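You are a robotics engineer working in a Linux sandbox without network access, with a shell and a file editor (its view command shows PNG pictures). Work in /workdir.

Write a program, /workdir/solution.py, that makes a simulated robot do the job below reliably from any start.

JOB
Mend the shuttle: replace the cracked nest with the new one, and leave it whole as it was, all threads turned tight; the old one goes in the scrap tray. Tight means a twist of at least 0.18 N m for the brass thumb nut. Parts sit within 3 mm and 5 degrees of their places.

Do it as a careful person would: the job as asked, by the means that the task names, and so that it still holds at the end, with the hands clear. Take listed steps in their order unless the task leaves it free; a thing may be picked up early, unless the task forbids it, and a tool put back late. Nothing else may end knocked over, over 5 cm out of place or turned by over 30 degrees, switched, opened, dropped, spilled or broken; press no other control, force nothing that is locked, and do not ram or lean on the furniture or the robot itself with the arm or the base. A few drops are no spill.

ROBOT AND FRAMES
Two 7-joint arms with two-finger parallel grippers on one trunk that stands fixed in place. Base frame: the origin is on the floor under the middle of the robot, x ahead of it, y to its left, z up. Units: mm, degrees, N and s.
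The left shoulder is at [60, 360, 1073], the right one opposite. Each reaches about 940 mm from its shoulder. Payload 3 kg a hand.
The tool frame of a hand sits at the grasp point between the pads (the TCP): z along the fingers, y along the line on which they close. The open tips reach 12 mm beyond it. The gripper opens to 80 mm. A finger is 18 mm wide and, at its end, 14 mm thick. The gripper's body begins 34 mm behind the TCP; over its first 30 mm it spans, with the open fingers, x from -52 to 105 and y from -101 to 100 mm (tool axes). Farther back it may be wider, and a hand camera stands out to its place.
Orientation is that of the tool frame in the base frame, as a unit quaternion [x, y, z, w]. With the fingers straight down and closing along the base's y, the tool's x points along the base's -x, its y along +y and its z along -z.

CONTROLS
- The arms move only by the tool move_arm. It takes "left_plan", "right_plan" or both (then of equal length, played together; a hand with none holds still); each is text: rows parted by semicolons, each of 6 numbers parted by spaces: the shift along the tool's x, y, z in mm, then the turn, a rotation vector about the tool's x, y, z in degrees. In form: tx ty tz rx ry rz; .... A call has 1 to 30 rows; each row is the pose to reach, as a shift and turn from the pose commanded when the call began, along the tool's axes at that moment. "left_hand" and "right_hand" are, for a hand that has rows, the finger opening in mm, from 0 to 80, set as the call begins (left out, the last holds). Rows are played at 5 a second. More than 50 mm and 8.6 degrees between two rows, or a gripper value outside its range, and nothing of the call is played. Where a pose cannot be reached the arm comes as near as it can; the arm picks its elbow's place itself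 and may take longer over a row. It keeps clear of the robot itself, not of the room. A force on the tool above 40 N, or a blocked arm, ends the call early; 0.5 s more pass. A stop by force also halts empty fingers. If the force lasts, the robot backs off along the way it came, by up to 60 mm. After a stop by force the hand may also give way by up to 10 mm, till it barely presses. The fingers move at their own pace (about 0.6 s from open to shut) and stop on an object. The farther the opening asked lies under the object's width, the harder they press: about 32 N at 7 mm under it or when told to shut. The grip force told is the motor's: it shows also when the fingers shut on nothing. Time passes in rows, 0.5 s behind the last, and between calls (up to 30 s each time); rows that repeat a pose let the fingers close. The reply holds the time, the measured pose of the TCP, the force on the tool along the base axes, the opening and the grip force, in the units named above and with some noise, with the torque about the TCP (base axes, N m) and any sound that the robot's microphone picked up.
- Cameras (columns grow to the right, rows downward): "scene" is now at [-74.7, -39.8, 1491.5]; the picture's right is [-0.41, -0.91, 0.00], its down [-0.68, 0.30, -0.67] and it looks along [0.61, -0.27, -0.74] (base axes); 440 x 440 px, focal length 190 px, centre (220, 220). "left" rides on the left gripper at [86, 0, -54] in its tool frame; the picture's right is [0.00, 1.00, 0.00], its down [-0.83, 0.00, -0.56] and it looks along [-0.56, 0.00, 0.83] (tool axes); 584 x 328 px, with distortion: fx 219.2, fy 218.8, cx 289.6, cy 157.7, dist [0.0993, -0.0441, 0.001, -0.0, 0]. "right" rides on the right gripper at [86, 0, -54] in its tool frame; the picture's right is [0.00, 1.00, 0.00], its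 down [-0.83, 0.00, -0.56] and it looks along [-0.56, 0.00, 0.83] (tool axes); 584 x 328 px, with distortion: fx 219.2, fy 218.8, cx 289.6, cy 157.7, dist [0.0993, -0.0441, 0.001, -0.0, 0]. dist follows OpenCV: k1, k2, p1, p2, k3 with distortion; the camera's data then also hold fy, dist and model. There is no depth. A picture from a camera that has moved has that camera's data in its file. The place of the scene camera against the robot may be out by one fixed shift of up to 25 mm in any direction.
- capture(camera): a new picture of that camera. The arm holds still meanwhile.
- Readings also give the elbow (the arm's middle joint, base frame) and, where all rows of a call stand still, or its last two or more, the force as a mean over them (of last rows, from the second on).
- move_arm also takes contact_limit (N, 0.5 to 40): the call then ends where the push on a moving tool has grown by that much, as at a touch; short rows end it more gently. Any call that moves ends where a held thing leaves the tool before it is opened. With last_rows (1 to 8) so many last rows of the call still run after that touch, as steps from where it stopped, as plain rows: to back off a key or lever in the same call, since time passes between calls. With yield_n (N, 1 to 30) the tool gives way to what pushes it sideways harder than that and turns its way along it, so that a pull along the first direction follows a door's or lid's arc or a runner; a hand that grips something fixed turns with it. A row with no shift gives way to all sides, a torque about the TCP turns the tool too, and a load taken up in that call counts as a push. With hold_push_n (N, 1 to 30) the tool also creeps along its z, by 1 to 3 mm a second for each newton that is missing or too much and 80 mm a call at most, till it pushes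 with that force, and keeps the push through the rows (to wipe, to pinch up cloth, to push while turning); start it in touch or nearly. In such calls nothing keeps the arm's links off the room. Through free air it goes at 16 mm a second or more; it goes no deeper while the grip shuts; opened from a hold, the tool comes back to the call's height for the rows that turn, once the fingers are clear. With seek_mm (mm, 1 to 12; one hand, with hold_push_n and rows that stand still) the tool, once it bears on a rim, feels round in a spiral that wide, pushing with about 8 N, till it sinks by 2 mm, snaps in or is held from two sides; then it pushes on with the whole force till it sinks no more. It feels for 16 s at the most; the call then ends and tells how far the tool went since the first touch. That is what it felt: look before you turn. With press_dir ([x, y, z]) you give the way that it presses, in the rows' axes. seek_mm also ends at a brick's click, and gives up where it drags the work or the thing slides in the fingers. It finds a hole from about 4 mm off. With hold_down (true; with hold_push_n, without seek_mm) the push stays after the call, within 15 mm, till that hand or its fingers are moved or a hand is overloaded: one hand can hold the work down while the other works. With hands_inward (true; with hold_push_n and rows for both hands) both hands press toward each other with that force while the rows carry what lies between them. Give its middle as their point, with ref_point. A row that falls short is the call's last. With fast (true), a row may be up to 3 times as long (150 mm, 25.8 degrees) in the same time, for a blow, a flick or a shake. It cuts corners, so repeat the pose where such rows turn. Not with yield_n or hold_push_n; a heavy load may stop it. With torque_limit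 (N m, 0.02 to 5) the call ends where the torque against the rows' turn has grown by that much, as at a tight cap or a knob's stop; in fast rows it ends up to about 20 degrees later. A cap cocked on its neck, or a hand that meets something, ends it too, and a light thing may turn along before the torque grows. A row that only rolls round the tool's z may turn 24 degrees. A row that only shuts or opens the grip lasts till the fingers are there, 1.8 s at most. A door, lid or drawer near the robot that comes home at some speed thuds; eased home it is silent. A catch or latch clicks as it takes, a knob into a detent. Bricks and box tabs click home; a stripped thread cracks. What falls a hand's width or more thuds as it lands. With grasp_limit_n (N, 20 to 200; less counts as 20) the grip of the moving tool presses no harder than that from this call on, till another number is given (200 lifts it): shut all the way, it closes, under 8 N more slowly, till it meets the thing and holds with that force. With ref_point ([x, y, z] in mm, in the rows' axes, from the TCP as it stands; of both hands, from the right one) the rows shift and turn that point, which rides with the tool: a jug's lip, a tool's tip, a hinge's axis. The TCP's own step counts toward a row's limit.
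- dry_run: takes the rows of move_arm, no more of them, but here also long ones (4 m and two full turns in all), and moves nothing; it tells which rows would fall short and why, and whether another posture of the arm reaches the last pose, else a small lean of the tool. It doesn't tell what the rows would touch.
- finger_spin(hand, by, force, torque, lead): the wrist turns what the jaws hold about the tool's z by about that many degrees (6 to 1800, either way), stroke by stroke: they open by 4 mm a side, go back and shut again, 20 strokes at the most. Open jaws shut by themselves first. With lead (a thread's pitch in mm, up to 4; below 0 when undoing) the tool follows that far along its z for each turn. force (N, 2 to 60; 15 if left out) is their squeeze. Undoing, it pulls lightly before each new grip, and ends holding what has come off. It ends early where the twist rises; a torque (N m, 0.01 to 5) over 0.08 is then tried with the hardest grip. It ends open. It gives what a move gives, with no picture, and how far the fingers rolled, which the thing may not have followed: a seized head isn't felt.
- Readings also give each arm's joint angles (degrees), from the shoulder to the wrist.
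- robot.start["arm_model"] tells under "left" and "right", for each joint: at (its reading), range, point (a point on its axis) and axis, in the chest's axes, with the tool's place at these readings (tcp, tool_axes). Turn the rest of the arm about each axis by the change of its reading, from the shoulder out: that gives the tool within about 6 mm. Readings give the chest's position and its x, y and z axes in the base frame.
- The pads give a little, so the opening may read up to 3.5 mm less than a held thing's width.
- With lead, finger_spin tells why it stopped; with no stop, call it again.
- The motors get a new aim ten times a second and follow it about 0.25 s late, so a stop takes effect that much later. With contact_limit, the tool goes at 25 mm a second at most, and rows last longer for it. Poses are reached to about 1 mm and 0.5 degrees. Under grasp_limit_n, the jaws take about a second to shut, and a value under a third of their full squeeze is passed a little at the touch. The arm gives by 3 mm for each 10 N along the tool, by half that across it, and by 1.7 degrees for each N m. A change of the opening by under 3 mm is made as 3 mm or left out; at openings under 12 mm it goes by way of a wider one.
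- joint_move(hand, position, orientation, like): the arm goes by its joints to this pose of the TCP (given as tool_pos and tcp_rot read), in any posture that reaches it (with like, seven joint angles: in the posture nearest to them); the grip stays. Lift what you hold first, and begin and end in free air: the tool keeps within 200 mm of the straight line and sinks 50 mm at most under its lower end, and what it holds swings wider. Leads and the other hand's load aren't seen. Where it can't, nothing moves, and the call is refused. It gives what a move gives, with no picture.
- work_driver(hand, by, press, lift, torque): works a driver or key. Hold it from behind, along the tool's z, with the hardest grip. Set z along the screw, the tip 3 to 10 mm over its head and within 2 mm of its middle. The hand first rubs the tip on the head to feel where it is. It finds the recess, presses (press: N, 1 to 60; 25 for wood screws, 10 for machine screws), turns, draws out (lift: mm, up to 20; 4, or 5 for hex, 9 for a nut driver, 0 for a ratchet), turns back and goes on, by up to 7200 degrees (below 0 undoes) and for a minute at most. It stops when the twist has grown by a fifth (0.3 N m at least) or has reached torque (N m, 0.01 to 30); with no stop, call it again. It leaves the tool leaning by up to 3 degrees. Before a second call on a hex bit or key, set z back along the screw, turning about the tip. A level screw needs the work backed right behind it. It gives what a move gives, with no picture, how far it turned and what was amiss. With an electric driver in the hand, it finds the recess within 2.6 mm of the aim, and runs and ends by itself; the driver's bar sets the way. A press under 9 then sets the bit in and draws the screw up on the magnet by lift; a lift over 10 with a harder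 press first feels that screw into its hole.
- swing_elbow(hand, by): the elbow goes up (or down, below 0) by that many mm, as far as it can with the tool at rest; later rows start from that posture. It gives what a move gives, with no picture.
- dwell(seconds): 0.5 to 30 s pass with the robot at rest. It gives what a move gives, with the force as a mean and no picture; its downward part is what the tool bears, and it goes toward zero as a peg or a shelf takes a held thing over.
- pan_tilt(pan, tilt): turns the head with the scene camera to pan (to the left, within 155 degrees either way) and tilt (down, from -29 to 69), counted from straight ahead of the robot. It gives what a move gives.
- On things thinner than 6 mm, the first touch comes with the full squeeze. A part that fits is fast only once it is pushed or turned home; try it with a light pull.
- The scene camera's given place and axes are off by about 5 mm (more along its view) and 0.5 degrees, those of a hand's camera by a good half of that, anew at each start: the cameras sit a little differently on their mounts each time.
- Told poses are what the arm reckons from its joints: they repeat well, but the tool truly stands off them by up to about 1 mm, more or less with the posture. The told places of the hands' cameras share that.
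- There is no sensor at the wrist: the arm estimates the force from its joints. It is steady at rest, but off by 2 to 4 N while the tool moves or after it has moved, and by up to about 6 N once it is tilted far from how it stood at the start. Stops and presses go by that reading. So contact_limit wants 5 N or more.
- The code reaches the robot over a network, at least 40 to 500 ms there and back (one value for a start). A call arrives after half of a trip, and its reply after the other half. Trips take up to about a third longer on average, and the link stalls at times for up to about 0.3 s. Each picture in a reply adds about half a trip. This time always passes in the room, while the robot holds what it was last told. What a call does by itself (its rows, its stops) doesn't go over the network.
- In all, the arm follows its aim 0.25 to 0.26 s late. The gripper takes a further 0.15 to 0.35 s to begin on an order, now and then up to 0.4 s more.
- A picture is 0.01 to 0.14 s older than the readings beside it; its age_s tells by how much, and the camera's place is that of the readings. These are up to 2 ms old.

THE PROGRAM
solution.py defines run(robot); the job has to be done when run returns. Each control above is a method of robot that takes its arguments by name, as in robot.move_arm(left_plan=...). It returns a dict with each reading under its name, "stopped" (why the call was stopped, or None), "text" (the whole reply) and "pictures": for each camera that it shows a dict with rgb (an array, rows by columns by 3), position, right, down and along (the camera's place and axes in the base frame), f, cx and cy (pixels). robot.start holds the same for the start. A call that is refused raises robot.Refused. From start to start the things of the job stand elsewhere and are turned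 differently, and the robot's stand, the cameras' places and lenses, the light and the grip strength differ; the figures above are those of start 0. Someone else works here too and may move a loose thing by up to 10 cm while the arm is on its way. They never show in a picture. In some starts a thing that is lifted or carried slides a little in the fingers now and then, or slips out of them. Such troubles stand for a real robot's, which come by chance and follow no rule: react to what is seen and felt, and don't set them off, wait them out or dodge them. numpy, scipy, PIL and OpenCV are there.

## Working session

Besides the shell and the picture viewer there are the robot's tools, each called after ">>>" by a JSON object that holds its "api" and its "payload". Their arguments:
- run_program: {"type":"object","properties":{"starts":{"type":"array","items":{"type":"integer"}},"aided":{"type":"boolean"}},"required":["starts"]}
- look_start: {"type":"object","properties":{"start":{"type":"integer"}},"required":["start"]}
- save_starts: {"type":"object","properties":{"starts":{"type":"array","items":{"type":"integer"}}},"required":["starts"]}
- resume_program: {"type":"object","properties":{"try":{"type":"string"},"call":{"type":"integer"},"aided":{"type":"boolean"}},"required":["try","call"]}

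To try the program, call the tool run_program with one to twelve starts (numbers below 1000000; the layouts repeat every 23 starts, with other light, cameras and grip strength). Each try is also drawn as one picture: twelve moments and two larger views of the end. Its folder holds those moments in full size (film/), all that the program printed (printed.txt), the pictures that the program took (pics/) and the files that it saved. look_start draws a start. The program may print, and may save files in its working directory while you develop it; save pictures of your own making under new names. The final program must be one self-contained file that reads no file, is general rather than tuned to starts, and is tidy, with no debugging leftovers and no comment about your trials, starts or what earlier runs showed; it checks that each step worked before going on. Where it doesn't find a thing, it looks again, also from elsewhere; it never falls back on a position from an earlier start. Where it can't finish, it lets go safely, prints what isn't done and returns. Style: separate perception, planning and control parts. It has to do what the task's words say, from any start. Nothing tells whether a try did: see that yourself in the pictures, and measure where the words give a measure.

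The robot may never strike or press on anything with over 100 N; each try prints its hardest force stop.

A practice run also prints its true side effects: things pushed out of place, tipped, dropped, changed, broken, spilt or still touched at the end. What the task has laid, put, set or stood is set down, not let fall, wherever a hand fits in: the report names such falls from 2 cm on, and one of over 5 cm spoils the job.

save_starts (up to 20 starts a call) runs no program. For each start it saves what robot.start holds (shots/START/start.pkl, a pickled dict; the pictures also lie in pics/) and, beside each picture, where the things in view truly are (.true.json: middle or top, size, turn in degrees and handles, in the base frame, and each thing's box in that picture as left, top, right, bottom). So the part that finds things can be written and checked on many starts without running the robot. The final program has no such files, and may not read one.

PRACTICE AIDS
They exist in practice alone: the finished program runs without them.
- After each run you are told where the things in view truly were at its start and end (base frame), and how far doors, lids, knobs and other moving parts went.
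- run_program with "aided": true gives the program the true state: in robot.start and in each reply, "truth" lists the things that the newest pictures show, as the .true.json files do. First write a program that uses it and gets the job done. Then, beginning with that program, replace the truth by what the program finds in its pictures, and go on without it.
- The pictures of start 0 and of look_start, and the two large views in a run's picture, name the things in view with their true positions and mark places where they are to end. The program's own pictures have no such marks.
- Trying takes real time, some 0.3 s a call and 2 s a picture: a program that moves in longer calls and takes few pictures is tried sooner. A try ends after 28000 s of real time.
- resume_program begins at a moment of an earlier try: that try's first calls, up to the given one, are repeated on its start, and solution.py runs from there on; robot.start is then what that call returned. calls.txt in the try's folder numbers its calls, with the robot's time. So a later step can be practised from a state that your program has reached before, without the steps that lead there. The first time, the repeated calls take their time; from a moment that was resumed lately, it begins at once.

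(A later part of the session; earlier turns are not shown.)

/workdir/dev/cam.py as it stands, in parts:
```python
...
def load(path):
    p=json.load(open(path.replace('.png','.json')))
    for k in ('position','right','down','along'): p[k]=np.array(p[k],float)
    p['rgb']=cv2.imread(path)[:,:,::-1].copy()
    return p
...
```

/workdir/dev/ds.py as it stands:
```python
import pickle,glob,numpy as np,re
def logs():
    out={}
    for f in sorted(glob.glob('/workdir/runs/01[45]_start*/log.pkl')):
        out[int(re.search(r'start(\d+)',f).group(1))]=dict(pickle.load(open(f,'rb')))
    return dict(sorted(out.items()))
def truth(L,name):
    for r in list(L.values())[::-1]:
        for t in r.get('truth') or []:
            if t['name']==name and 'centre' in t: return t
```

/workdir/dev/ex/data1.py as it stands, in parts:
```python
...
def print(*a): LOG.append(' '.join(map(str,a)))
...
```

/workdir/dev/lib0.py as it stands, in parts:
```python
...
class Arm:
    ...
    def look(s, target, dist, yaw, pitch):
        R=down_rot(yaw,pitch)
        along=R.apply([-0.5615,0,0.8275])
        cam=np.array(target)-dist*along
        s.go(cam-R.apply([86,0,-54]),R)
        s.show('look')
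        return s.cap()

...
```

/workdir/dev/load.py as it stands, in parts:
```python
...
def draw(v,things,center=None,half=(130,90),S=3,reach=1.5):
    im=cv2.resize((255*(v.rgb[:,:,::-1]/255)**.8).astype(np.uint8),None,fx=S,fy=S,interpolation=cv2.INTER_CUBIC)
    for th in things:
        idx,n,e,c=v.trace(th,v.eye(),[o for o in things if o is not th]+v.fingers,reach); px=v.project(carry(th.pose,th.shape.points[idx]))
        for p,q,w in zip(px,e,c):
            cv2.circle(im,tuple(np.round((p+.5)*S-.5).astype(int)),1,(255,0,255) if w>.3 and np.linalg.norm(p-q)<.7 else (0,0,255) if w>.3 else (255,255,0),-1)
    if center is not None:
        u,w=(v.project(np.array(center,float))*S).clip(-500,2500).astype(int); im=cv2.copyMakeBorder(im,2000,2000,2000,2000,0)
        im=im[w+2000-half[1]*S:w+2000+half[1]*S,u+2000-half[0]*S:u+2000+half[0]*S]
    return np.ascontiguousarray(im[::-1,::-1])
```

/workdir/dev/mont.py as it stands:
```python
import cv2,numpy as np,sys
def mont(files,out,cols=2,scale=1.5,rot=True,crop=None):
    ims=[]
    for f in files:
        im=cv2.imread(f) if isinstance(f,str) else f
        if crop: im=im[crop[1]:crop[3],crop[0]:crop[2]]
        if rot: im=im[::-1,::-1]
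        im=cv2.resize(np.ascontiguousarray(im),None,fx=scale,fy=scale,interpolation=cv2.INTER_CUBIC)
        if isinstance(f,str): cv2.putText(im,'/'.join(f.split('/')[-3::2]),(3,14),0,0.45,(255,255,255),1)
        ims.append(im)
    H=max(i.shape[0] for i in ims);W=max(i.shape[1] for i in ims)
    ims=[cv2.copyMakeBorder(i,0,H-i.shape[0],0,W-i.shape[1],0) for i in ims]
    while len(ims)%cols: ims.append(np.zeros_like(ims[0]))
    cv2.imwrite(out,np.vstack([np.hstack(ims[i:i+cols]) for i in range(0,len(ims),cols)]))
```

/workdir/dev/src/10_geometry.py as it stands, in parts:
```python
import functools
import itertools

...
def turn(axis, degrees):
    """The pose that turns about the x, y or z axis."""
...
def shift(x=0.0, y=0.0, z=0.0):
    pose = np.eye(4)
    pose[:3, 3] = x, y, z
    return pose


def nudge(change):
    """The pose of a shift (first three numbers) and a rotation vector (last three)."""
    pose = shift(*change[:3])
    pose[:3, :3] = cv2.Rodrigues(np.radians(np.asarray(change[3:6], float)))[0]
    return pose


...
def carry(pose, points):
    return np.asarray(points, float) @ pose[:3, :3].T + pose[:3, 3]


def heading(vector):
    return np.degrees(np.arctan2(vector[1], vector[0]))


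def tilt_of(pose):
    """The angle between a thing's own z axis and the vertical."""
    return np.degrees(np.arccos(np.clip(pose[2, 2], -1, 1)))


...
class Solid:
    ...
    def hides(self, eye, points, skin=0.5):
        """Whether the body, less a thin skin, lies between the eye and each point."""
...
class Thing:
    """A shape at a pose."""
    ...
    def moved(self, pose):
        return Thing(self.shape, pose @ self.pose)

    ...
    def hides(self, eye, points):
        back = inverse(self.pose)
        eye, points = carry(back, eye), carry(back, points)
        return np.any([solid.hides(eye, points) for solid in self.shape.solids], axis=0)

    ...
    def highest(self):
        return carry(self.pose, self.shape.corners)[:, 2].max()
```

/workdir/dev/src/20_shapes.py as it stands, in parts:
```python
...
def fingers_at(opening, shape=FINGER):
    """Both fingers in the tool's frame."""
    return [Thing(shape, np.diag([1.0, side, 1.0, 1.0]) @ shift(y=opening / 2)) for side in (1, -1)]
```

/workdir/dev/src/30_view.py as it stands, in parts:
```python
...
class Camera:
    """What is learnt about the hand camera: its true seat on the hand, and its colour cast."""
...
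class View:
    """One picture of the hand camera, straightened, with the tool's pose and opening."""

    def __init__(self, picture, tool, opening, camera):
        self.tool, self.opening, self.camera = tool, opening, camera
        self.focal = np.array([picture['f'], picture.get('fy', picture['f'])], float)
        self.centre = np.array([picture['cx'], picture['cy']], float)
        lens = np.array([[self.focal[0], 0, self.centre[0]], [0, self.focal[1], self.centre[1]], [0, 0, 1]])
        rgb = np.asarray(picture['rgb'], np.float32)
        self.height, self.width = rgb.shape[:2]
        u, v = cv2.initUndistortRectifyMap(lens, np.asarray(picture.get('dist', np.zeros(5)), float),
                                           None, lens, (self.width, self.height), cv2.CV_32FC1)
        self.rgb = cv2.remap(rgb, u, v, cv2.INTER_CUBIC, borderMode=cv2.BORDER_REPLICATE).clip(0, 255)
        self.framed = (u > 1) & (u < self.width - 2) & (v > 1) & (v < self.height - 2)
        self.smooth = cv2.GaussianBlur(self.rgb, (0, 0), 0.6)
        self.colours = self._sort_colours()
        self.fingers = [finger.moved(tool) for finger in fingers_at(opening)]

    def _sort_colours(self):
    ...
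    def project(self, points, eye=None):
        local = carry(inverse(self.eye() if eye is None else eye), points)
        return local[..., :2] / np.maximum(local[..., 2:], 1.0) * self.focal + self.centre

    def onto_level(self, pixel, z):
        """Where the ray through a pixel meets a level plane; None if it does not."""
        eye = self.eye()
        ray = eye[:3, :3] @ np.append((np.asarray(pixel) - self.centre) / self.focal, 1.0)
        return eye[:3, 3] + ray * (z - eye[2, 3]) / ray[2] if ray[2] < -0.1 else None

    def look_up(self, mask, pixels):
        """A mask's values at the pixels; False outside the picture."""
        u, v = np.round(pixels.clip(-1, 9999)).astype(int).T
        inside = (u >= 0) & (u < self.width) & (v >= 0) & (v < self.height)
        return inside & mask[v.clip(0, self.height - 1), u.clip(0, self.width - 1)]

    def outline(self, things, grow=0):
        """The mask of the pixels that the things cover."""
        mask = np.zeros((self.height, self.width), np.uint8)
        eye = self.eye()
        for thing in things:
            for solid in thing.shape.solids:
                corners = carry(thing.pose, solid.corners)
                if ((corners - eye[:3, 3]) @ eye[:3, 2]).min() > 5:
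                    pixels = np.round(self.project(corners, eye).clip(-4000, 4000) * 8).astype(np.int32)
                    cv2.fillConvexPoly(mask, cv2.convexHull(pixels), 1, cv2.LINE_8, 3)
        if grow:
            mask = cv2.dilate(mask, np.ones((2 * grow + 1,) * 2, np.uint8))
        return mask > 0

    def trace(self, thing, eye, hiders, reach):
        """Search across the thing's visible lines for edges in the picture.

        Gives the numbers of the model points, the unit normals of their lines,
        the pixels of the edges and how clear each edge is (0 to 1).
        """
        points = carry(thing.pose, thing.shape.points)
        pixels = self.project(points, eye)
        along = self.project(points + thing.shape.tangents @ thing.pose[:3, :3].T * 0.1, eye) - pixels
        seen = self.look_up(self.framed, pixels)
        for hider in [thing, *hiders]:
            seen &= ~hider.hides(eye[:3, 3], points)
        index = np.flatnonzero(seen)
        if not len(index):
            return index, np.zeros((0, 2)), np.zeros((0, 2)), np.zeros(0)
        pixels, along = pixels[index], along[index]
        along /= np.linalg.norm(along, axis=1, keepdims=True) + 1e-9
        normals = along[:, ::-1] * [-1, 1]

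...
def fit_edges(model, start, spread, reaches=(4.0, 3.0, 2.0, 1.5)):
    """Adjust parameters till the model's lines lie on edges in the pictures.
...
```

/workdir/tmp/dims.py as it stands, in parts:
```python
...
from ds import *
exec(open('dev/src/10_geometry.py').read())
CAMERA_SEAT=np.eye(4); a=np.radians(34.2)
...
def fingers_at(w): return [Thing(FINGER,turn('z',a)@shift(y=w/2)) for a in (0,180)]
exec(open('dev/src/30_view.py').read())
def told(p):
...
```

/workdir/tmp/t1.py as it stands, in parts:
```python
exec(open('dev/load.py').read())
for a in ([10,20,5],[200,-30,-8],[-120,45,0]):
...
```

```bash
cd /workdir && python3 - <<'E'
s=open('dev/src/30_view.py').read()
s=s.replace('''        self.fingers = [finger.moved(tool) for finger in fingers_at(opening)]
''','''        self.cover = [finger.moved(tool) for finger in fingers_at(opening)]
''')
s=s.replace('''    """One picture of the hand camera, straightened, with the tool's pose and opening."""
''','''    """One picture of the hand camera, straightened; `cover` is what the hand itself puts in front of it."""
''')
a=s.index('    def onto_level'); b=s.index('    def look_up')
s=s[:a]+'''    def rays(self, pixels):
        """The directions, in the base frame, in which pixels look."""
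        local = np.c_[(np.reshape(pixels, (-1, 2)) - self.centre) / self.focal, np.ones(np.size(pixels) // 2)]
        return local @ self.eye()[:3, :3].T

    def onto_level(self, pixels, z):
        """Where the rays through pixels meet a level plane; those that do not are left out."""
        origin, rays = self.eye()[:3, 3], self.rays(pixels)
        rays = rays[rays[:, 2] < -0.1]
        return origin + rays * (z - origin[2]) / rays[:, 2:]

'''+s[b:]
a=s.index('    def outline'); b=s.index('    def trace')
s=s[:a]+'''    def patch(self, things):
        """The window of the picture in which the things lie, and the mask of them in it."""
        eye, hulls = self.eye(), []
        for thing in things:
            for solid in thing.shape.solids:
                corners = carry(thing.pose, solid.corners)
                if ((corners - eye[:3, 3]) @ eye[:3, 2]).min() > 5:
                    pixels = np.round(self.project(corners, eye).clip(-4000, 4000) * 8).astype(np.int32)
                    hulls.append(cv2.convexHull(pixels)[:, 0])
        every = np.vstack(hulls or [np.zeros((1, 2), np.int32)]) // 8
        size = np.array([self.width, self.height], np.int32)
        low = every.min(0).clip(0, size - 1)
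        high = (every.max(0) + 2).clip(low + 1, size)
        mask = np.zeros((high - low)[::-1], np.uint8)
        for hull in hulls:
            cv2.fillConvexPoly(mask, (hull - 8 * low).astype(np.int32), 1, cv2.LINE_8, 3)
        return np.s_[low[1]:high[1], low[0]:high[0]], mask

    def outline(self, things, grow=0):
        """The mask of the pixels that the things cover."""
        whole = np.zeros((self.height, self.width), np.uint8)
        window, mask = self.patch(things)
        whole[window] = mask
        return cv2.dilate(whole, np.ones((2 * grow + 1,) * 2, np.uint8)) > 0

'''+s[b:]
s=s.replace('''        seen = self.look_up(self.framed, pixels)
        for hider in [thing, *hiders]:''','''        seen = self.look_up(self.framed, pixels)
        for hider in [thing, *hiders]:''')
s+='''

def blobs(mask, least, most=8):
    """The middles of the largest patches of a mask."""
    closed = cv2.morphologyEx(mask.astype(np.uint8), cv2.MORPH_CLOSE, np.ones((3, 3), np.uint8))
    _, _, stats, middles = cv2.connectedComponentsWithStats(closed)
    areas = stats[1:, cv2.CC_STAT_AREA]
    return [middles[1 + i] for i in np.argsort(-areas)[:most] if areas[i] >= least]
'''
open('dev/src/30_view.py','w').write(s)
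s=open('dev/load.py').read().replace('v.fingers','v.cover'); open('dev/load.py','w').write(s)
s=open('dev/src/10_geometry.py').read().replace("import functools\n","import collections\nimport functools\n"); open('dev/src/10_geometry.py','w').write(s)
E
cat > dev/src/40_find.py <<'E'


# =============================================================================
# Perception: finding the shuttle and the loose parts
# =============================================================================

def finger_model(views, error):
    return [(view, view.eye(error), finger.moved(view.tool), [])
            for view in views for finger in fingers_at(view.opening, FINGER_MARKS)]


def seat_camera(views, camera):
    """Find where the camera truly sits on the hand, from the open fingers in its pictures."""
    def error(p):
        return np.r_[p[:3], 0, 0, p[3]]

    fits = [fit_edges(lambda p: finger_model(views, error(p)), [x, y, z, 0], [3, 3, 4, 0.3], (5, 3, 2))
            for x in (-2.5, 0, 2.5) for y in (-2.5, 0, 2.5) for z in (-5, -1, 3)]
    camera.error = error(max(fits, key=lambda fit: fit[1])[0])


def shuttle_model(views, pose, seated, error=None, hiders=()):
    """The shuttle and the parts seated on it (things in its frame), for fit_edges."""
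    parts = [Thing(SHUTTLE, pose)] + [part.moved(pose) for part in seated]
    return [(view, view.eye(error), part, [*view.cover, *hiders, *(other for other in parts if other is not part)])
            for view in views for part in parts]


def slid(pose, change):
    """A pose shifted along the base's axes and turned about its own vertical."""
    return shift(*change[:3]) @ pose @ turn('z', change[3])


def fit_shuttle(views, pose, seated, hiders=(), spread=(1.0, 1.0, 0.7, 0.3), reaches=(3.0, 2.0, 1.5)):
    change, share = fit_edges(lambda p: shuttle_model(views, slid(pose, p), seated, None, hiders),
                              np.zeros(4), spread, reaches)
    return slid(pose, change), share


def fit_shuttle_and_camera(views, pose, seated, camera):
    """Refine the shuttle's pose and the camera's seat together."""
    fit, share = fit_edges(
        lambda p: shuttle_model(views, slid(pose, p[6:]), seated, p[:6]) + finger_model(views, p[:6]),
        np.r_[camera.error, np.zeros(4)], [2, 2, 2, 0.3, 0.3, 0.3, 4, 4, 4, 2], (4.0, 3.0, 2.0, 1.5, 1.5))
    camera.error = fit[:6]
    return slid(pose, fit[6:]), share


def brass_points(views):
    """Places where brass-coloured patches of two views meet."""
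    points = []
    for one, other in itertools.combinations(views, 2):
        a, b = one.eye()[:3, 3], other.eye()[:3, 3]
        for u, v in itertools.product(*(view.rays(blobs(view.colours['brass'], 25, 14)) for view in (one, other))):
            s, t = np.linalg.lstsq(np.c_[u, -v], b - a, rcond=None)[0]
            if 80 < min(s, t) and max(s, t) < 900 and np.linalg.norm(a + s * u - b - t * v) < 7:
                points.append((a + s * u + b + t * v) / 2)
    return points


def find_shuttle(views, seated):
    """The shuttle's pose, from two level brass nuts on an olive nest; None if the views do not show it."""
    def olive(pose):
        top = carry(pose @ NEST_SEAT, list(itertools.product((-20, -8, 8, 20), (-14, 14), [NEST_DROP])))
        return sum(view.look_up(view.colours['olive'], view.project(top)).sum() for view in views)

    guesses = [shift(*(a + b) / 2) @ turn('z', heading(b - a)) @ shift(z=-NUT_SEATS[0][2, 3] - 2)
               for a, b in itertools.combinations(brass_points(views), 2)
               if abs(np.linalg.norm(b - a) - np.ptp(STUDS)) < 8 and abs(a[2] - b[2]) < 10]
    fits = [fit_shuttle(views, guess @ turn('z', end), seated, (), (5, 5, 8, 4), (5.0, 4.0, 3.0, 2.0, 1.5))
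            for guess in sorted(guesses, key=olive, reverse=True)[:3] for end in (0, 180)]
    pose, share = max(fits, key=lambda fit: fit[1], default=(None, 0))
    return pose if share > 0.45 else None


Sighting = collections.namedtuple('Sighting', 'thing grade')


class Search:
    """Looks for a part in some views, by its colour and its edges, among other things that are known."""

    PLAIN = 0.55

    def __init__(self, kind, views, others):
        self.kind, self.views, self.others = kind, views, others
        twins = [other for other in others if other.shape is kind.shape is NUT]
        self.votes, self.ground = [], []
        for view in views:
            blind = ~view.framed | view.outline(view.cover + twins, 1)
            known, mat = view.outline(others, 1), view.colours['mat']
            self.votes.append(np.select([blind, view.colours[kind.colour], known, mat],
                                        [0.0, 1.0, -0.1, -1.0], -0.3).astype(np.float32))
            self.ground.append(blind | known | mat)

    def tally(self, pose):
        """How well the part's colour fills its outline at this pose."""
        patches = [view.patch([Thing(self.kind.shape, pose)]) for view in self.views]
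        return sum((votes[window] * mask).sum() for votes, (window, mask) in zip(self.votes, patches))

    def visible(self, thing, view):
        """The pixels of the part's surface that the view should show, and their share of all that face it."""
        points, eye = carry(thing.pose, thing.shape.surface), view.eye()[:3, 3]
        points = points[~thing.hides(eye, points)]
        pixels = view.project(points)
        seen = view.look_up(view.framed, pixels)
        for hider in view.cover + self.others:
            seen &= ~hider.hides(eye, points)
        return pixels[seen], seen.mean()

    def climb(self, pose, axes, steps=(8.0, 4.0, 2.0, 1.0)):
        """Shift and turn the part till its colour fills it best; axes are rows of a shift and a turn."""
        best = self.tally(pose)
        for step in steps:
            for _ in range(8):
                poses = [self.changed(pose, sign * step * axis) for axis in axes for sign in (-1, 1)]
                tallies = [self.tally(other) for other in poses]
                if max(tallies) <= best + 1:
                    break
                pose, best = poses[int(np.argmax(tallies))], max(tallies)
        return pose

    @staticmethod
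    def changed(pose, change):
        return shift(*pose[:3, 3]) @ nudge(change) @ shift(*-pose[:3, 3]) @ pose

    def settle(self, pose, axes, spread):
        """Fit the part's edges from this pose, and grade the result from 0 to 1."""
        def placed(p):
            return Thing(self.kind.shape, self.changed(pose, p @ axes))

        fit, share = fit_edges(lambda p: [(view, view.eye(), placed(p), view.cover + self.others)
                                          for view in self.views], np.zeros(len(axes)), spread)
        thing = placed(fit)
        return Sighting(thing, np.sqrt(share * self.colour_grade(thing)))

    def colour_grade(self, thing):
        """High where the part has its colour and stands on the mat or on something known."""
        own, ground = [], []
        for view, votes, known in zip(self.views, self.votes, self.ground):
            pixels = self.visible(thing, view)[0]
            own += list(view.look_up(votes > 0, pixels) - 1.0 * view.look_up(votes < -0.9, pixels))
            ground += list(known[view.outline([thing], 7) & ~view.outline([thing], 3)])
        if len(own) < 10 or not ground:
            return 0.0
        return np.clip(np.mean(own) / 0.7, 0, 1) * np.clip(np.mean(ground) / 0.5, 0, 1)

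    def refine(self, pose, free=False):
        """The best sighting near a pose: with the part lying as it does, or free to tilt and rise."""
        axes = np.diag([1.0, 1, 1, 2, 2, 2])
        if free:
            return self.settle(self.climb(pose, axes), axes, [3, 3, 3, 4, 4, 4])
        return self.settle(self.climb(pose, axes[[0, 1, 5]]), axes[[0, 1, 2, 5]], [3, 3, 0.7, 2])

    def anywhere(self, bench, free=False):
        """The best sighting, lying on the bench or (free) on or against anything."""
        view, found = self.views[-1], []
        middles = blobs(self.votes[-1] > 0, 40)
        for number, rest in enumerate(self.kind.rests):
            height = Thing(self.kind.shape, rest).highest() * 0.6
            guesses = []
            for middle in middles:
                poses = [shift(x, y, level) @ turn('z', yaw) @ rest
                         for level in (bench + np.arange(0, 60, 12) if free else [bench])
                         for x, y, _ in view.onto_level(middle, level + height) for yaw in self.kind.yaws]
                guesses += [max(poses, key=self.tally)] if poses else []
            guesses.sort(key=lambda pose: -self.colour_grade(Thing(self.kind.shape, pose)) * self.tally(pose))
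            for guess in guesses[:2]:
                thing, grade = self.refine(guess, free)
                found.append(Sighting(thing, grade * (0.96 if number else 1)))
        return max(found, key=lambda sighting: sighting.grade, default=Sighting(None, 0.0))

    def in_hand(self, pose):
        """The sighting of a held part, which may have slid and turned between the pads."""
        x, y, z = self.views[-1].tool[:3, :3].T
        axes = np.array([np.r_[x, 0, 0, 0], np.r_[z, 0, 0, 0], np.r_[0, 0, 0, 2 * y],
                         np.r_[y, 0, 0, 0], np.r_[0, 0, 0, 2 * x], np.r_[0, 0, 0, 2 * z]])
        spread = [3, 3, 3, 0.3, 0.3, 0.3]
        return max((self.settle(start, axes, spread) for start in (pose, self.climb(pose, axes[:3], (4.0, 2.0, 1.0)))),
                   key=lambda sighting: sighting.grade)
E
cat > tmp/t2.py <<'E'
exec(open('dev/load.py').read())
LL=logs(); D,F,P=pickle.load(open('tmp/dims4.pkl','rb'))
SEATED=[Thing(NEST,NEST_SEAT)]+[Thing(NUT,s) for s in NUT_SEATS]
out={}
for s,L in LL.items():
    t0=time.time(); cam=Camera(); V=views(L,cam,['s1','s2']); seat_camera(V,cam); t1=time.time()
    e0=cam.error.copy()
    pose=find_shuttle(V,SEATED); t2=time.time()
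    c=np.array(truth(L,'cracked nest')['centre'])-[0,0,24]
    if pose is None: print(s,'NONE'); continue
    d1=np.r_[pose[:3,3]-c,heading(pose[:,0])]; sh1=fit_shuttle(V,pose,SEATED)[1]
    V+=views(L,cam,['s3','sh0','sh60'])
    pose,sh=fit_shuttle_and_camera(V,pose,SEATED,cam); t3=time.time()
    print(s,'cam',e0[:3]-P[s][:3],'first',d1,round(sh1,2),'final',np.r_[pose[:3,3]-c,heading(pose[:,0])],round(sh,2),cam.error-P[s][:6],'t %.1f %.1f %.1f'%(t1-t0,t2-t1,t3-t2))
    out[s]=(cam.error,cam.cast,pose)
pickle.dump(out,open('tmp/shuttles.pkl','wb'))
E
python3 tmp/t2.py
```

```text
0 cam [-0.09  0.62 -0.1 ] first [-2.09  0.82 -1.08 90.07] 0.83 final [-0.72  0.38 -0.04 90.04] 0.85 [ 0.06 -0.02  0.1  -0.01 -0.03  0.02] t 0.4 0.1 0.4
1 cam [ 1.15  0.5  -0.2 ] first [-0.91 -2.74 -1.   89.86] 0.84 final [ 0.64 -0.19 -0.35 89.99] 0.88 [ 0.1   0.    0.05  0.01 -0.04  0.04] t 0.3 0.1 0.3
3 cam [ 0.08  0.65 -0.19] first [-0.48  0.99 -2.34 90.06] 0.85 final [ 0.17  1.09 -0.22 89.98] 0.84 [ 0.04 -0.03  0.08 -0.02 -0.02  0.04] t 0.3 0.1 0.3
4 cam [-0.16 -0.17  0.12] first [-0.68  0.55  0.21 90.01] 0.84 final [-0.52  0.41  0.14 89.96] 0.85 [-0.02 -0.09  0.12 -0.06  0.    0.01] t 0.2 0.1 0.4
6 cam [-0.11 -0.3   0.17] first [ 0.51  0.59  0.14 90.11] 0.85 final [-0.33  0.43  0.11 90.02] 0.89 [ 0.06 -0.04  0.05 -0.02 -0.02  0.04] t 0.3 0.1 0.3
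9 cam [ 0.82 -0.09  0.05] first [ 0.01 -2.16 -0.22 89.85] 0.8 final [-0.14 -0.18 -0.11 89.99] 0.86 [ 0.03 -0.05  0.06 -0.03 -0.    0.04] t 0.2 0.1 0.3
10 cam [-0.2   0.14  0.03] first [-1.    0.74 -0.73 90.1 ] 0.88 final [-0.67  0.39 -0.41 90.04] 0.89 [ 0.03 -0.03  0.06 -0.01 -0.02  0.02] t 0.3 0.1 0.3
11 cam [-0.44  0.46 -0.16] first [-0.72  1.33 -0.54 90.19] 0.77 final [ 0.75  0.63  0.22 89.98] 0.85 [ 0.1  -0.05  0.05 -0.02 -0.05  0.04] t 0.2 0.1 0.3
12 cam [0.2  0.12 0.04] first [ 0.11 -0.88 -0.61 90.  ] 0.83 final [ 0.47 -0.45 -0.02 89.94] 0.87 [ 0.05 -0.12  0.09 -0.06 -0.03  0.01] t 0.3 0.1 0.3
15 cam [-0.01  0.4  -0.09] first [-1.35  0.69 -0.03 90.06] 0.88 final [-0.04  0.69  0.66 90.09] 0.89 [-0.05 -0.15  0.07 -0.07  0.01 -0.04] t 0.3 0.1 0.5
17 cam [0.55 0.14 0.09] first [-0.37 -2.38  0.23 89.76] 0.83 final [-0.27 -1.63  0.32 89.93] 0.88 [ 0.14  0.09  0.07  0.04 -0.07  0.03] t 0.4 0.2 0.5
19 cam [ 0.    0.07 -0.01] first [-0.86  1.77  0.06 90.01] 0.82 final [-0.42  1.98  0.04 90.02] 0.86 [ 0.04 -0.02  0.07 -0.01 -0.01  0.04] t 0.4 0.2 0.5
```

```bash
cd /workdir && cat > tmp/t3.py <<'E'
exec(open('dev/load.py').read())
LL=logs(); S=pickle.load(open('tmp/shuttles.pkl','rb'))
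SEATED=[Thing(NEST,NEST_SEAT)]+[Thing(NUT,s) for s in NUT_SEATS]
ims=[]
for s,L in LL.items():
    cam=Camera(); cam.error,cam.cast,pose=S[s]; tags=[t for t in ['s1','s2','s3','sh0','sh60','new','tray'] if t in L]; V=views(L,cam,tags)
    base=[Thing(SHUTTLE,pose)]+[t.moved(pose) for t in SEATED]
    tr={}
    for name,tn,k,dy in (('tray','scrap tray',TRAY_KIND,90),('new','new nest',NEW_KIND,0)):
        t=truth(L,tn); tr[name]=Thing(k.shape,shift(*t['centre'][:2],720)@turn('z',t['yaw']+dy)@k.rests[0])
    for name,k in (('tray',TRAY_KIND),('new',NEW_KIND)):
        line=f'{s} {name}'
        for tag,v in zip(tags,V):
            t0=time.time(); se=Search(k,[v],base+[o for n,o in tr.items() if n!=name]); th,g=se.anywhere(pose[2,3]); vis=se.visible(tr[name],v)[1]
            if th is None: line+=f' | {tag} v{vis:.1f} none'; continue
            d=np.linalg.norm(th.at-tr[name].at); a=(heading(th.pose[:,0])-heading(tr[name].pose[:,0])+90)%180-90
            line+=f' | {tag} v{vis:.1f} g{g:.2f} d{d:.1f} a{a:.1f}'+(' T%d'%tilt_of(th.pose) if tilt_of(th.pose)>5 else '')
        print(line, '%.1fs'%(time.time()-t0))
    print('   false nut',[round(float(Search(NUT_KIND,[v],base+list(tr.values())).anywhere(pose[2,3]).grade),2) for v in V],
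          'false old',[round(float(Search(OLD_KIND,[v],base+list(tr.values())).anywhere(pose[2,3]).grade),2) for v in V[:3]])
E
python3 tmp/t3.py
```

```text
0 tray | s1 v1.0 g0.67 d1.2 a1.1 | s2 v0.9 g0.74 d2.1 a-2.1 | s3 v1.0 g0.70 d1.1 a-0.6 | sh0 v0.1 g0.56 d4.8 a-0.4 | sh60 v0.6 g0.75 d3.9 a-2.9 | new v0.0 none | tray v1.0 g0.81 d1.9 a-0.4 0.2s
0 new | s1 v1.0 g0.91 d0.5 a0.6 | s2 v1.0 g0.84 d0.3 a0.5 | s3 v0.6 g0.81 d0.3 a0.7 | sh0 v0.1 g0.60 d500.0 a23.2 | sh60 v0.0 g0.32 d607.4 a-17.3 T90 | new v1.0 g0.82 d0.8 a0.4 | tray v0.0 g0.68 d474.2 a61.6 T90 0.2s
   false nut [0.38, 0.45, 0.16, 0.59, 0.56, 0.0, 0.55] false old [0.68, 0.73, 0.56]
1 tray | s1 v1.0 g0.77 d2.4 a-0.4 | s2 v1.0 g0.77 d2.0 a-0.5 | s3 v0.8 g0.69 d4.0 a0.7 | sh0 v0.2 g0.59 d7.3 a-0.0 | sh60 v0.7 g0.88 d3.3 a-0.3 | new v0.0 none | tray v1.0 g0.91 d1.6 a-0.3 0.1s
1 new | s1 v1.0 g0.82 d0.9 a-0.0 | s2 v1.0 g0.87 d1.0 a-0.1 | s3 v1.0 g0.85 d1.0 a-0.0 | sh0 v1.0 g0.83 d1.1 a0.1 | sh60 v0.5 g0.95 d0.9 a-0.1 | new v1.0 g0.86 d1.1 a0.0 | tray v0.4 g0.64 d7.9 a16.2 T180 0.4s
   false nut [0.42, 0.39, 0.39, 0.42, 0.44, 0.6, 0.26] false old [0.7, 0.71, 0.55]
3 tray | s1 v1.0 g0.72 d2.9 a-1.6 | s2 v0.9 g0.74 d3.8 a-1.0 | s3 v1.0 g0.72 d3.2 a0.9 | sh0 v0.2 g0.70 d6.0 a1.0 | sh60 v0.6 g0.83 d8.2 a0.4 | new v0.4 g0.83 d8.5 a0.1 | tray v1.0 g0.82 d3.2 a0.6 0.2s
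3 new | s1 v1.0 g0.76 d1.9 a-0.4 | s2 v1.0 g0.80 d1.1 a-0.4 | s3 v0.9 g0.62 d1.3 a-0.2 | sh0 v0.1 g0.52 d475.8 a-66.4 T90 | sh60 v0.6 g0.61 d13.9 a-1.2 T90 | new v1.0 g0.94 d0.9 a-0.4 T180 | tray v0.1 g0.52 d514.5 a-79.6 0.3s
   false nut [0.36, 0.44, 0.36, 0.5, 0.5, 0.0, 0.29] false old [0.71, 0.74, 0.68]
4 tray | s1 v1.0 g0.67 d1.3 a0.7 | s2 v0.8 g0.74 d5.2 a0.3 | s3 v0.7 g0.83 d4.4 a0.3 | sh0 v0.0 g0.77 d41.4 a-89.9 | sh60 v0.6 g0.77 d7.0 a0.4 | new v0.2 g0.69 d40.9 a85.8 | tray v1.0 g0.71 d1.3 a0.3 0.1s
4 new | s1 v1.0 g0.82 d0.5 a-0.6 | s2 v1.0 g0.82 d1.1 a-0.7 | s3 v1.0 g0.67 d0.6 a-0.4 | sh0 v0.8 g0.70 d12.3 a-0.4 | sh60 v1.0 g0.63 d0.6 a-0.2 | new v0.9 g0.77 d0.2 a-0.4 | tray v0.4 g0.62 d250.7 a-28.7 0.4s
   false nut [0.43, 0.42, 0.46, 0.65, 0.39, 0.28, 0.32] false old [0.7, 0.72, 0.65]
6 tray | s1 v1.0 g0.76 d1.0 a-0.8 | s2 v0.9 g0.81 d1.3 a-0.9 | s3 v1.0 g0.78 d0.7 a-0.3 | sh0 v0.2 g0.82 d4.4 a-0.5 | sh60 v0.6 g0.72 d3.7 a-0.9 | new v0.1 g0.87 d5.3 a-1.1 | tray v1.0 g0.94 d0.6 a-0.4 0.1s
6 new | s1 v1.0 g0.97 d1.0 a-0.4 | s2 v1.0 g0.85 d1.5 a-0.2 T180 | s3 v0.7 g0.81 d1.1 a-0.7 | sh0 v0.3 g0.85 d1.2 a-0.5 | sh60 v0.3 g0.61 d406.3 a44.0 | new v1.0 g0.66 d1.1 a-0.4 | tray v0.0 g0.07 d684.1 a43.9 0.3s
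   false nut [0.13, 0.47, 0.23, 0.67, 0.26, 0.0, 0.34] false old [0.74, 0.78, 0.66]
9 tray | s1 v1.0 g0.72 d10.6 a-0.5 | s2 v1.0 g0.65 d2.7 a-2.8 | s3 v0.8 g0.66 d2.3 a1.3 | sh0 v0.2 g0.64 d37.8 a86.0 | sh60 v0.7 g0.73 d2.0 a-0.4 | new v0.0 none | tray v1.0 g0.93 d1.3 a-0.3 0.2s
9 new | s1 v1.0 g0.90 d0.5 a0.2 | s2 v1.0 g0.85 d1.0 a0.3 | s3 v1.0 g0.88 d0.6 a0.3 | sh0 v0.3 g0.59 d498.8 a34.2 | sh60 v0.0 g0.71 d505.5 a42.8 | new v1.0 g0.96 d548.1 a34.0 | tray v0.0 g0.60 d400.8 a72.6 T90 0.3s
   false nut [0.34, 0.34, 0.46, 0.54, 0.46, 0.0, 0.41] false old [0.72, 0.7, 0.69]
10 tray | s1 v1.0 g0.81 d2.4 a-0.3 | s2 v1.0 g0.87 d2.1 a-0.5 | s3 v1.0 g0.85 d1.6 a-0.1 | sh0 v0.8 g0.84 d1.6 a-1.3 | sh60 v0.9 g0.89 d1.6 a0.1 | new v0.1 g0.57 d119.9 a74.6 | tray v1.0 g0.81 d2.2 a-0.0 0.2s
10 new | s1 v1.0 g0.89 d0.8 a-0.3 | s2 v1.0 g0.43 d8.3 a11.9 T90 | s3 v0.7 g0.95 d0.8 a-0.2 | sh0 v0.2 g0.71 d581.5 a72.6 | sh60 v0.0 g0.33 d628.2 a70.5 T90 | new v1.0 g0.84 d0.5 a-0.3 T180 | tray v0.0 g0.40 d547.2 a60.7 0.2s
   false nut [0.41, 0.58, 0.37, 0.63, 0.59, 0.0, 0.45] false old [0.72, 0.73, 0.71]
11 tray | s1 v1.0 g0.77 d3.2 a-0.2 | s2 v1.0 g0.86 d1.5 a0.1 | s3 v1.0 g0.83 d1.5 a0.1 | sh0 v0.6 g0.75 d3.2 a-2.2 | sh60 v0.9 g0.82 d1.3 a0.4 | new v0.0 g0.00 d25.1 a72.0 | tray v1.0 g0.87 d3.8 a0.2 0.1s
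11 new | s1 v1.0 g0.86 d1.7 a0.1 | s2 v1.0 g0.75 d1.0 a0.1 | s3 v1.0 g0.80 d1.5 a0.3 | sh0 v0.6 g0.74 d2.3 a-0.1 | sh60 v0.0 g0.30 d610.8 a-3.6 T90 | new v1.0 g0.78 d1.0 a0.2 | tray v0.0 g0.63 d484.3 a-13.8 0.3s
   false nut [0.45, 0.36, 0.53, 0.6, 0.24, 0.0, 0.61] false old [0.69, 0.7, 0.67]
12 tray | s1 v1.0 g0.73 d4.5 a-1.0 | s2 v1.0 g0.85 d4.0 a-0.6 | s3 v1.0 g0.78 d3.7 a-0.3 | sh0 v0.8 g0.76 d9.4 a-0.4 | sh60 v1.0 g0.86 d0.5 a-0.7 | new v0.1 g0.42 d77.8 a56.2 | tray v1.0 g0.80 d6.6 a-0.1 0.1s
12 new | s1 v1.0 g0.85 d0.8 a-0.0 | s2 v1.0 g0.82 d0.9 a-0.1 T180 | s3 v0.9 g0.85 d0.4 a0.0 | sh0 v0.4 g0.91 d1.0 a-0.4 | sh60 v0.0 g0.77 d604.7 a89.1 | new v1.0 g0.58 d0.9 a-0.1 | tray v0.0 g0.47 d567.8 a74.0 0.3s
   false nut [0.51, 0.33, 0.51, 0.58, 0.36, 0.0, 0.38] false old [0.67, 0.68, 0.68]
15 tray | s1 v1.0 g0.89 d1.0 a0.2 | s2 v1.0 g0.77 d2.1 a-0.0 | s3 v1.0 g0.81 d2.1 a0.1 | sh0 v0.4 g0.44 d9.2 a1.3 | sh60 v0.7 g0.67 d4.8 a2.1 | new v0.3 g0.49 d8.8 a-5.1 | tray v1.0 g0.95 d0.9 a0.1 0.2s
15 new | s1 v1.0 g0.94 d0.9 a0.1 | s2 v1.0 g0.71 d1.2 a0.4 | s3 v1.0 g0.67 d0.8 a0.3 | sh0 v1.0 g0.87 d1.3 a0.3 | sh60 v1.0 g0.51 d1.3 a0.2 | new v1.0 g0.90 d1.0 a0.2 | tray v0.7 g0.83 d0.8 a0.2 0.3s
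   false nut [0.29, 0.44, 0.23, 0.66, 0.55, 0.0, 0.38] false old [0.65, 0.76, 0.69]
17 tray | s1 v1.0 g0.83 d3.0 a0.3 | s2 v1.0 g0.66 d2.6 a-1.6 | s3 v0.7 g0.73 d3.0 a-0.9 | sh0 v0.1 g0.53 d53.9 a57.0 | sh60 v0.7 g0.81 d1.5 a-0.1 | new v0.0 g0.00 d114.8 a40.0 | tray v0.9 g0.95 d1.5 a0.2 0.2s
17 new | s1 v1.0 g0.82 d2.5 a-0.7 | s2 v1.0 g0.93 d2.1 a-0.5 | s3 v1.0 g0.90 d2.2 a-0.4 | sh0 v0.8 g0.78 d355.1 a2.1 | sh60 v1.0 g0.87 d1.6 a-0.4 | new v1.0 g0.92 d2.3 a-0.3 | tray v0.8 g0.94 d3.4 a-0.4 0.2s
   false nut [0.36, 0.37, 0.46, 0.6, 0.36, 0.6, 0.34] false old [0.74, 0.68, 0.68]
19 tray | s1 v1.0 g0.80 d1.9 a0.3 | s2 v0.8 g0.79 d3.7 a-0.6 | s3 v0.9 g0.73 d3.9 a0.3 | sh0 v0.1 g0.71 d40.7 a85.3 | sh60 v0.6 g0.73 d7.7 a-0.0 | new v0.1 g0.91 d7.9 a-0.7 | tray v1.0 g0.85 d2.1 a0.2 0.2s
19 new | s1 v1.0 g0.73 d1.9 a0.2 | s2 v1.0 g0.72 d2.4 a0.3 | s3 v0.9 g0.48 d2.4 a0.5 T180 | sh0 v0.0 g0.57 d454.6 a-4.4 T180 | sh60 v0.4 g0.32 d501.9 a-56.6 T90 | new v1.0 g0.95 d2.1 a0.1 | tray v0.0 g0.71 d473.0 a-54.5 0.4s
   false nut [0.32, 0.31, 0.42, 0.58, 0.51, 0.0, 0.55] false old [0.66, 0.69, 0.7]
```

```bash
cd /workdir && cat > tmp/t4.py <<'E'
exec(open('dev/load.py').read())
LL=logs(); S=pickle.load(open('tmp/shuttles.pkl','rb'))
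ims=[]
for s,tag in ((10,'s2'),(19,'s3'),(12,'new'),(15,'sh60'),(3,'new'),(6,'new'),(4,'sh0'),(3,'s3')):
    L=LL[s]; cam=Camera(); cam.error,cam.cast,pose=S[s]; v=views(L,cam,[tag])[0]
    t=truth(L,'new nest'); th=Thing(NEST,shift(*t['centre'][:2],720)@turn('z',t['yaw'])@NEW_KIND.rests[0])
    a=draw(v,[th],th.at,(75,65),3)
    m=v.outline([th]); lv=np.log(v.smooth+4); ch=np.dstack([lv[...,0]-lv[...,1],lv[...,1]-lv[...,2]])-cam.cast
    print(s,tag,'rgb',np.median(v.smooth[m],0),'hue',np.percentile(np.degrees(np.arctan2(ch[m][:,1],ch[m][:,0]))%360,[10,25,50,75,90]),'str',np.percentile(np.hypot(*ch[m].T),[10,50,90]),cam.cast)
    v.rgb=np.zeros_like(v.rgb)+60
    for n,c in dict(mat=(0,80,255),olive=(150,150,0),green=(0,255,0),brass=(255,220,0),orange=(255,80,0)).items(): v.rgb[v.colours[n]]=c
    ims+=[a,draw(v,[],th.at,(75,65),3)]
mont(ims,'tmp/m0.png',cols=4,scale=1,rot=False)
E
python3 tmp/t4.py
```

```text
10 s2 rgb [62.81 96.24 68.53] hue [157.86 159.14 160.72 167.03 186.21] str [0.47 0.53 0.62] [0.11 0.15]
19 s3 rgb [44.14 84.11 62.93] hue [158.1  158.87 159.92 162.46 176.41] str [0.55 0.61 0.66] [-0.02  0.07]
12 new rgb [43.28 67.61 48.7 ] hue [155.11 156.68 158.43 162.86 191.  ] str [0.49 0.61 0.71] [0.11 0.15]
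15 sh60 rgb [49.92 96.9  74.55] hue [158.53 159.62 161.   179.4  192.41] str [0.56 0.62 0.96] [-0.04  0.05]
3 new rgb [48.04 69.6  50.75] hue [155.15 157.12 158.29 170.72 179.81] str [0.45 0.56 0.8 ] [0.1  0.14]
6 new rgb [28.01 50.15 32.82] hue [150.82 152.08 154.81 157.04 180.17] str [0.53 0.62 0.71] [0.05 0.13]
4 sh0 rgb [61.41 97.65 74.54] hue [157.92 158.97 165.43 189.47 200.86] str [0.5  0.66 0.85] [0.11 0.21]
3 s3 rgb [50.95 79.76 56.59] hue [156.75 157.36 158.14 160.39 176.43] str [0.5  0.55 0.6 ] [0.1  0.14]
```

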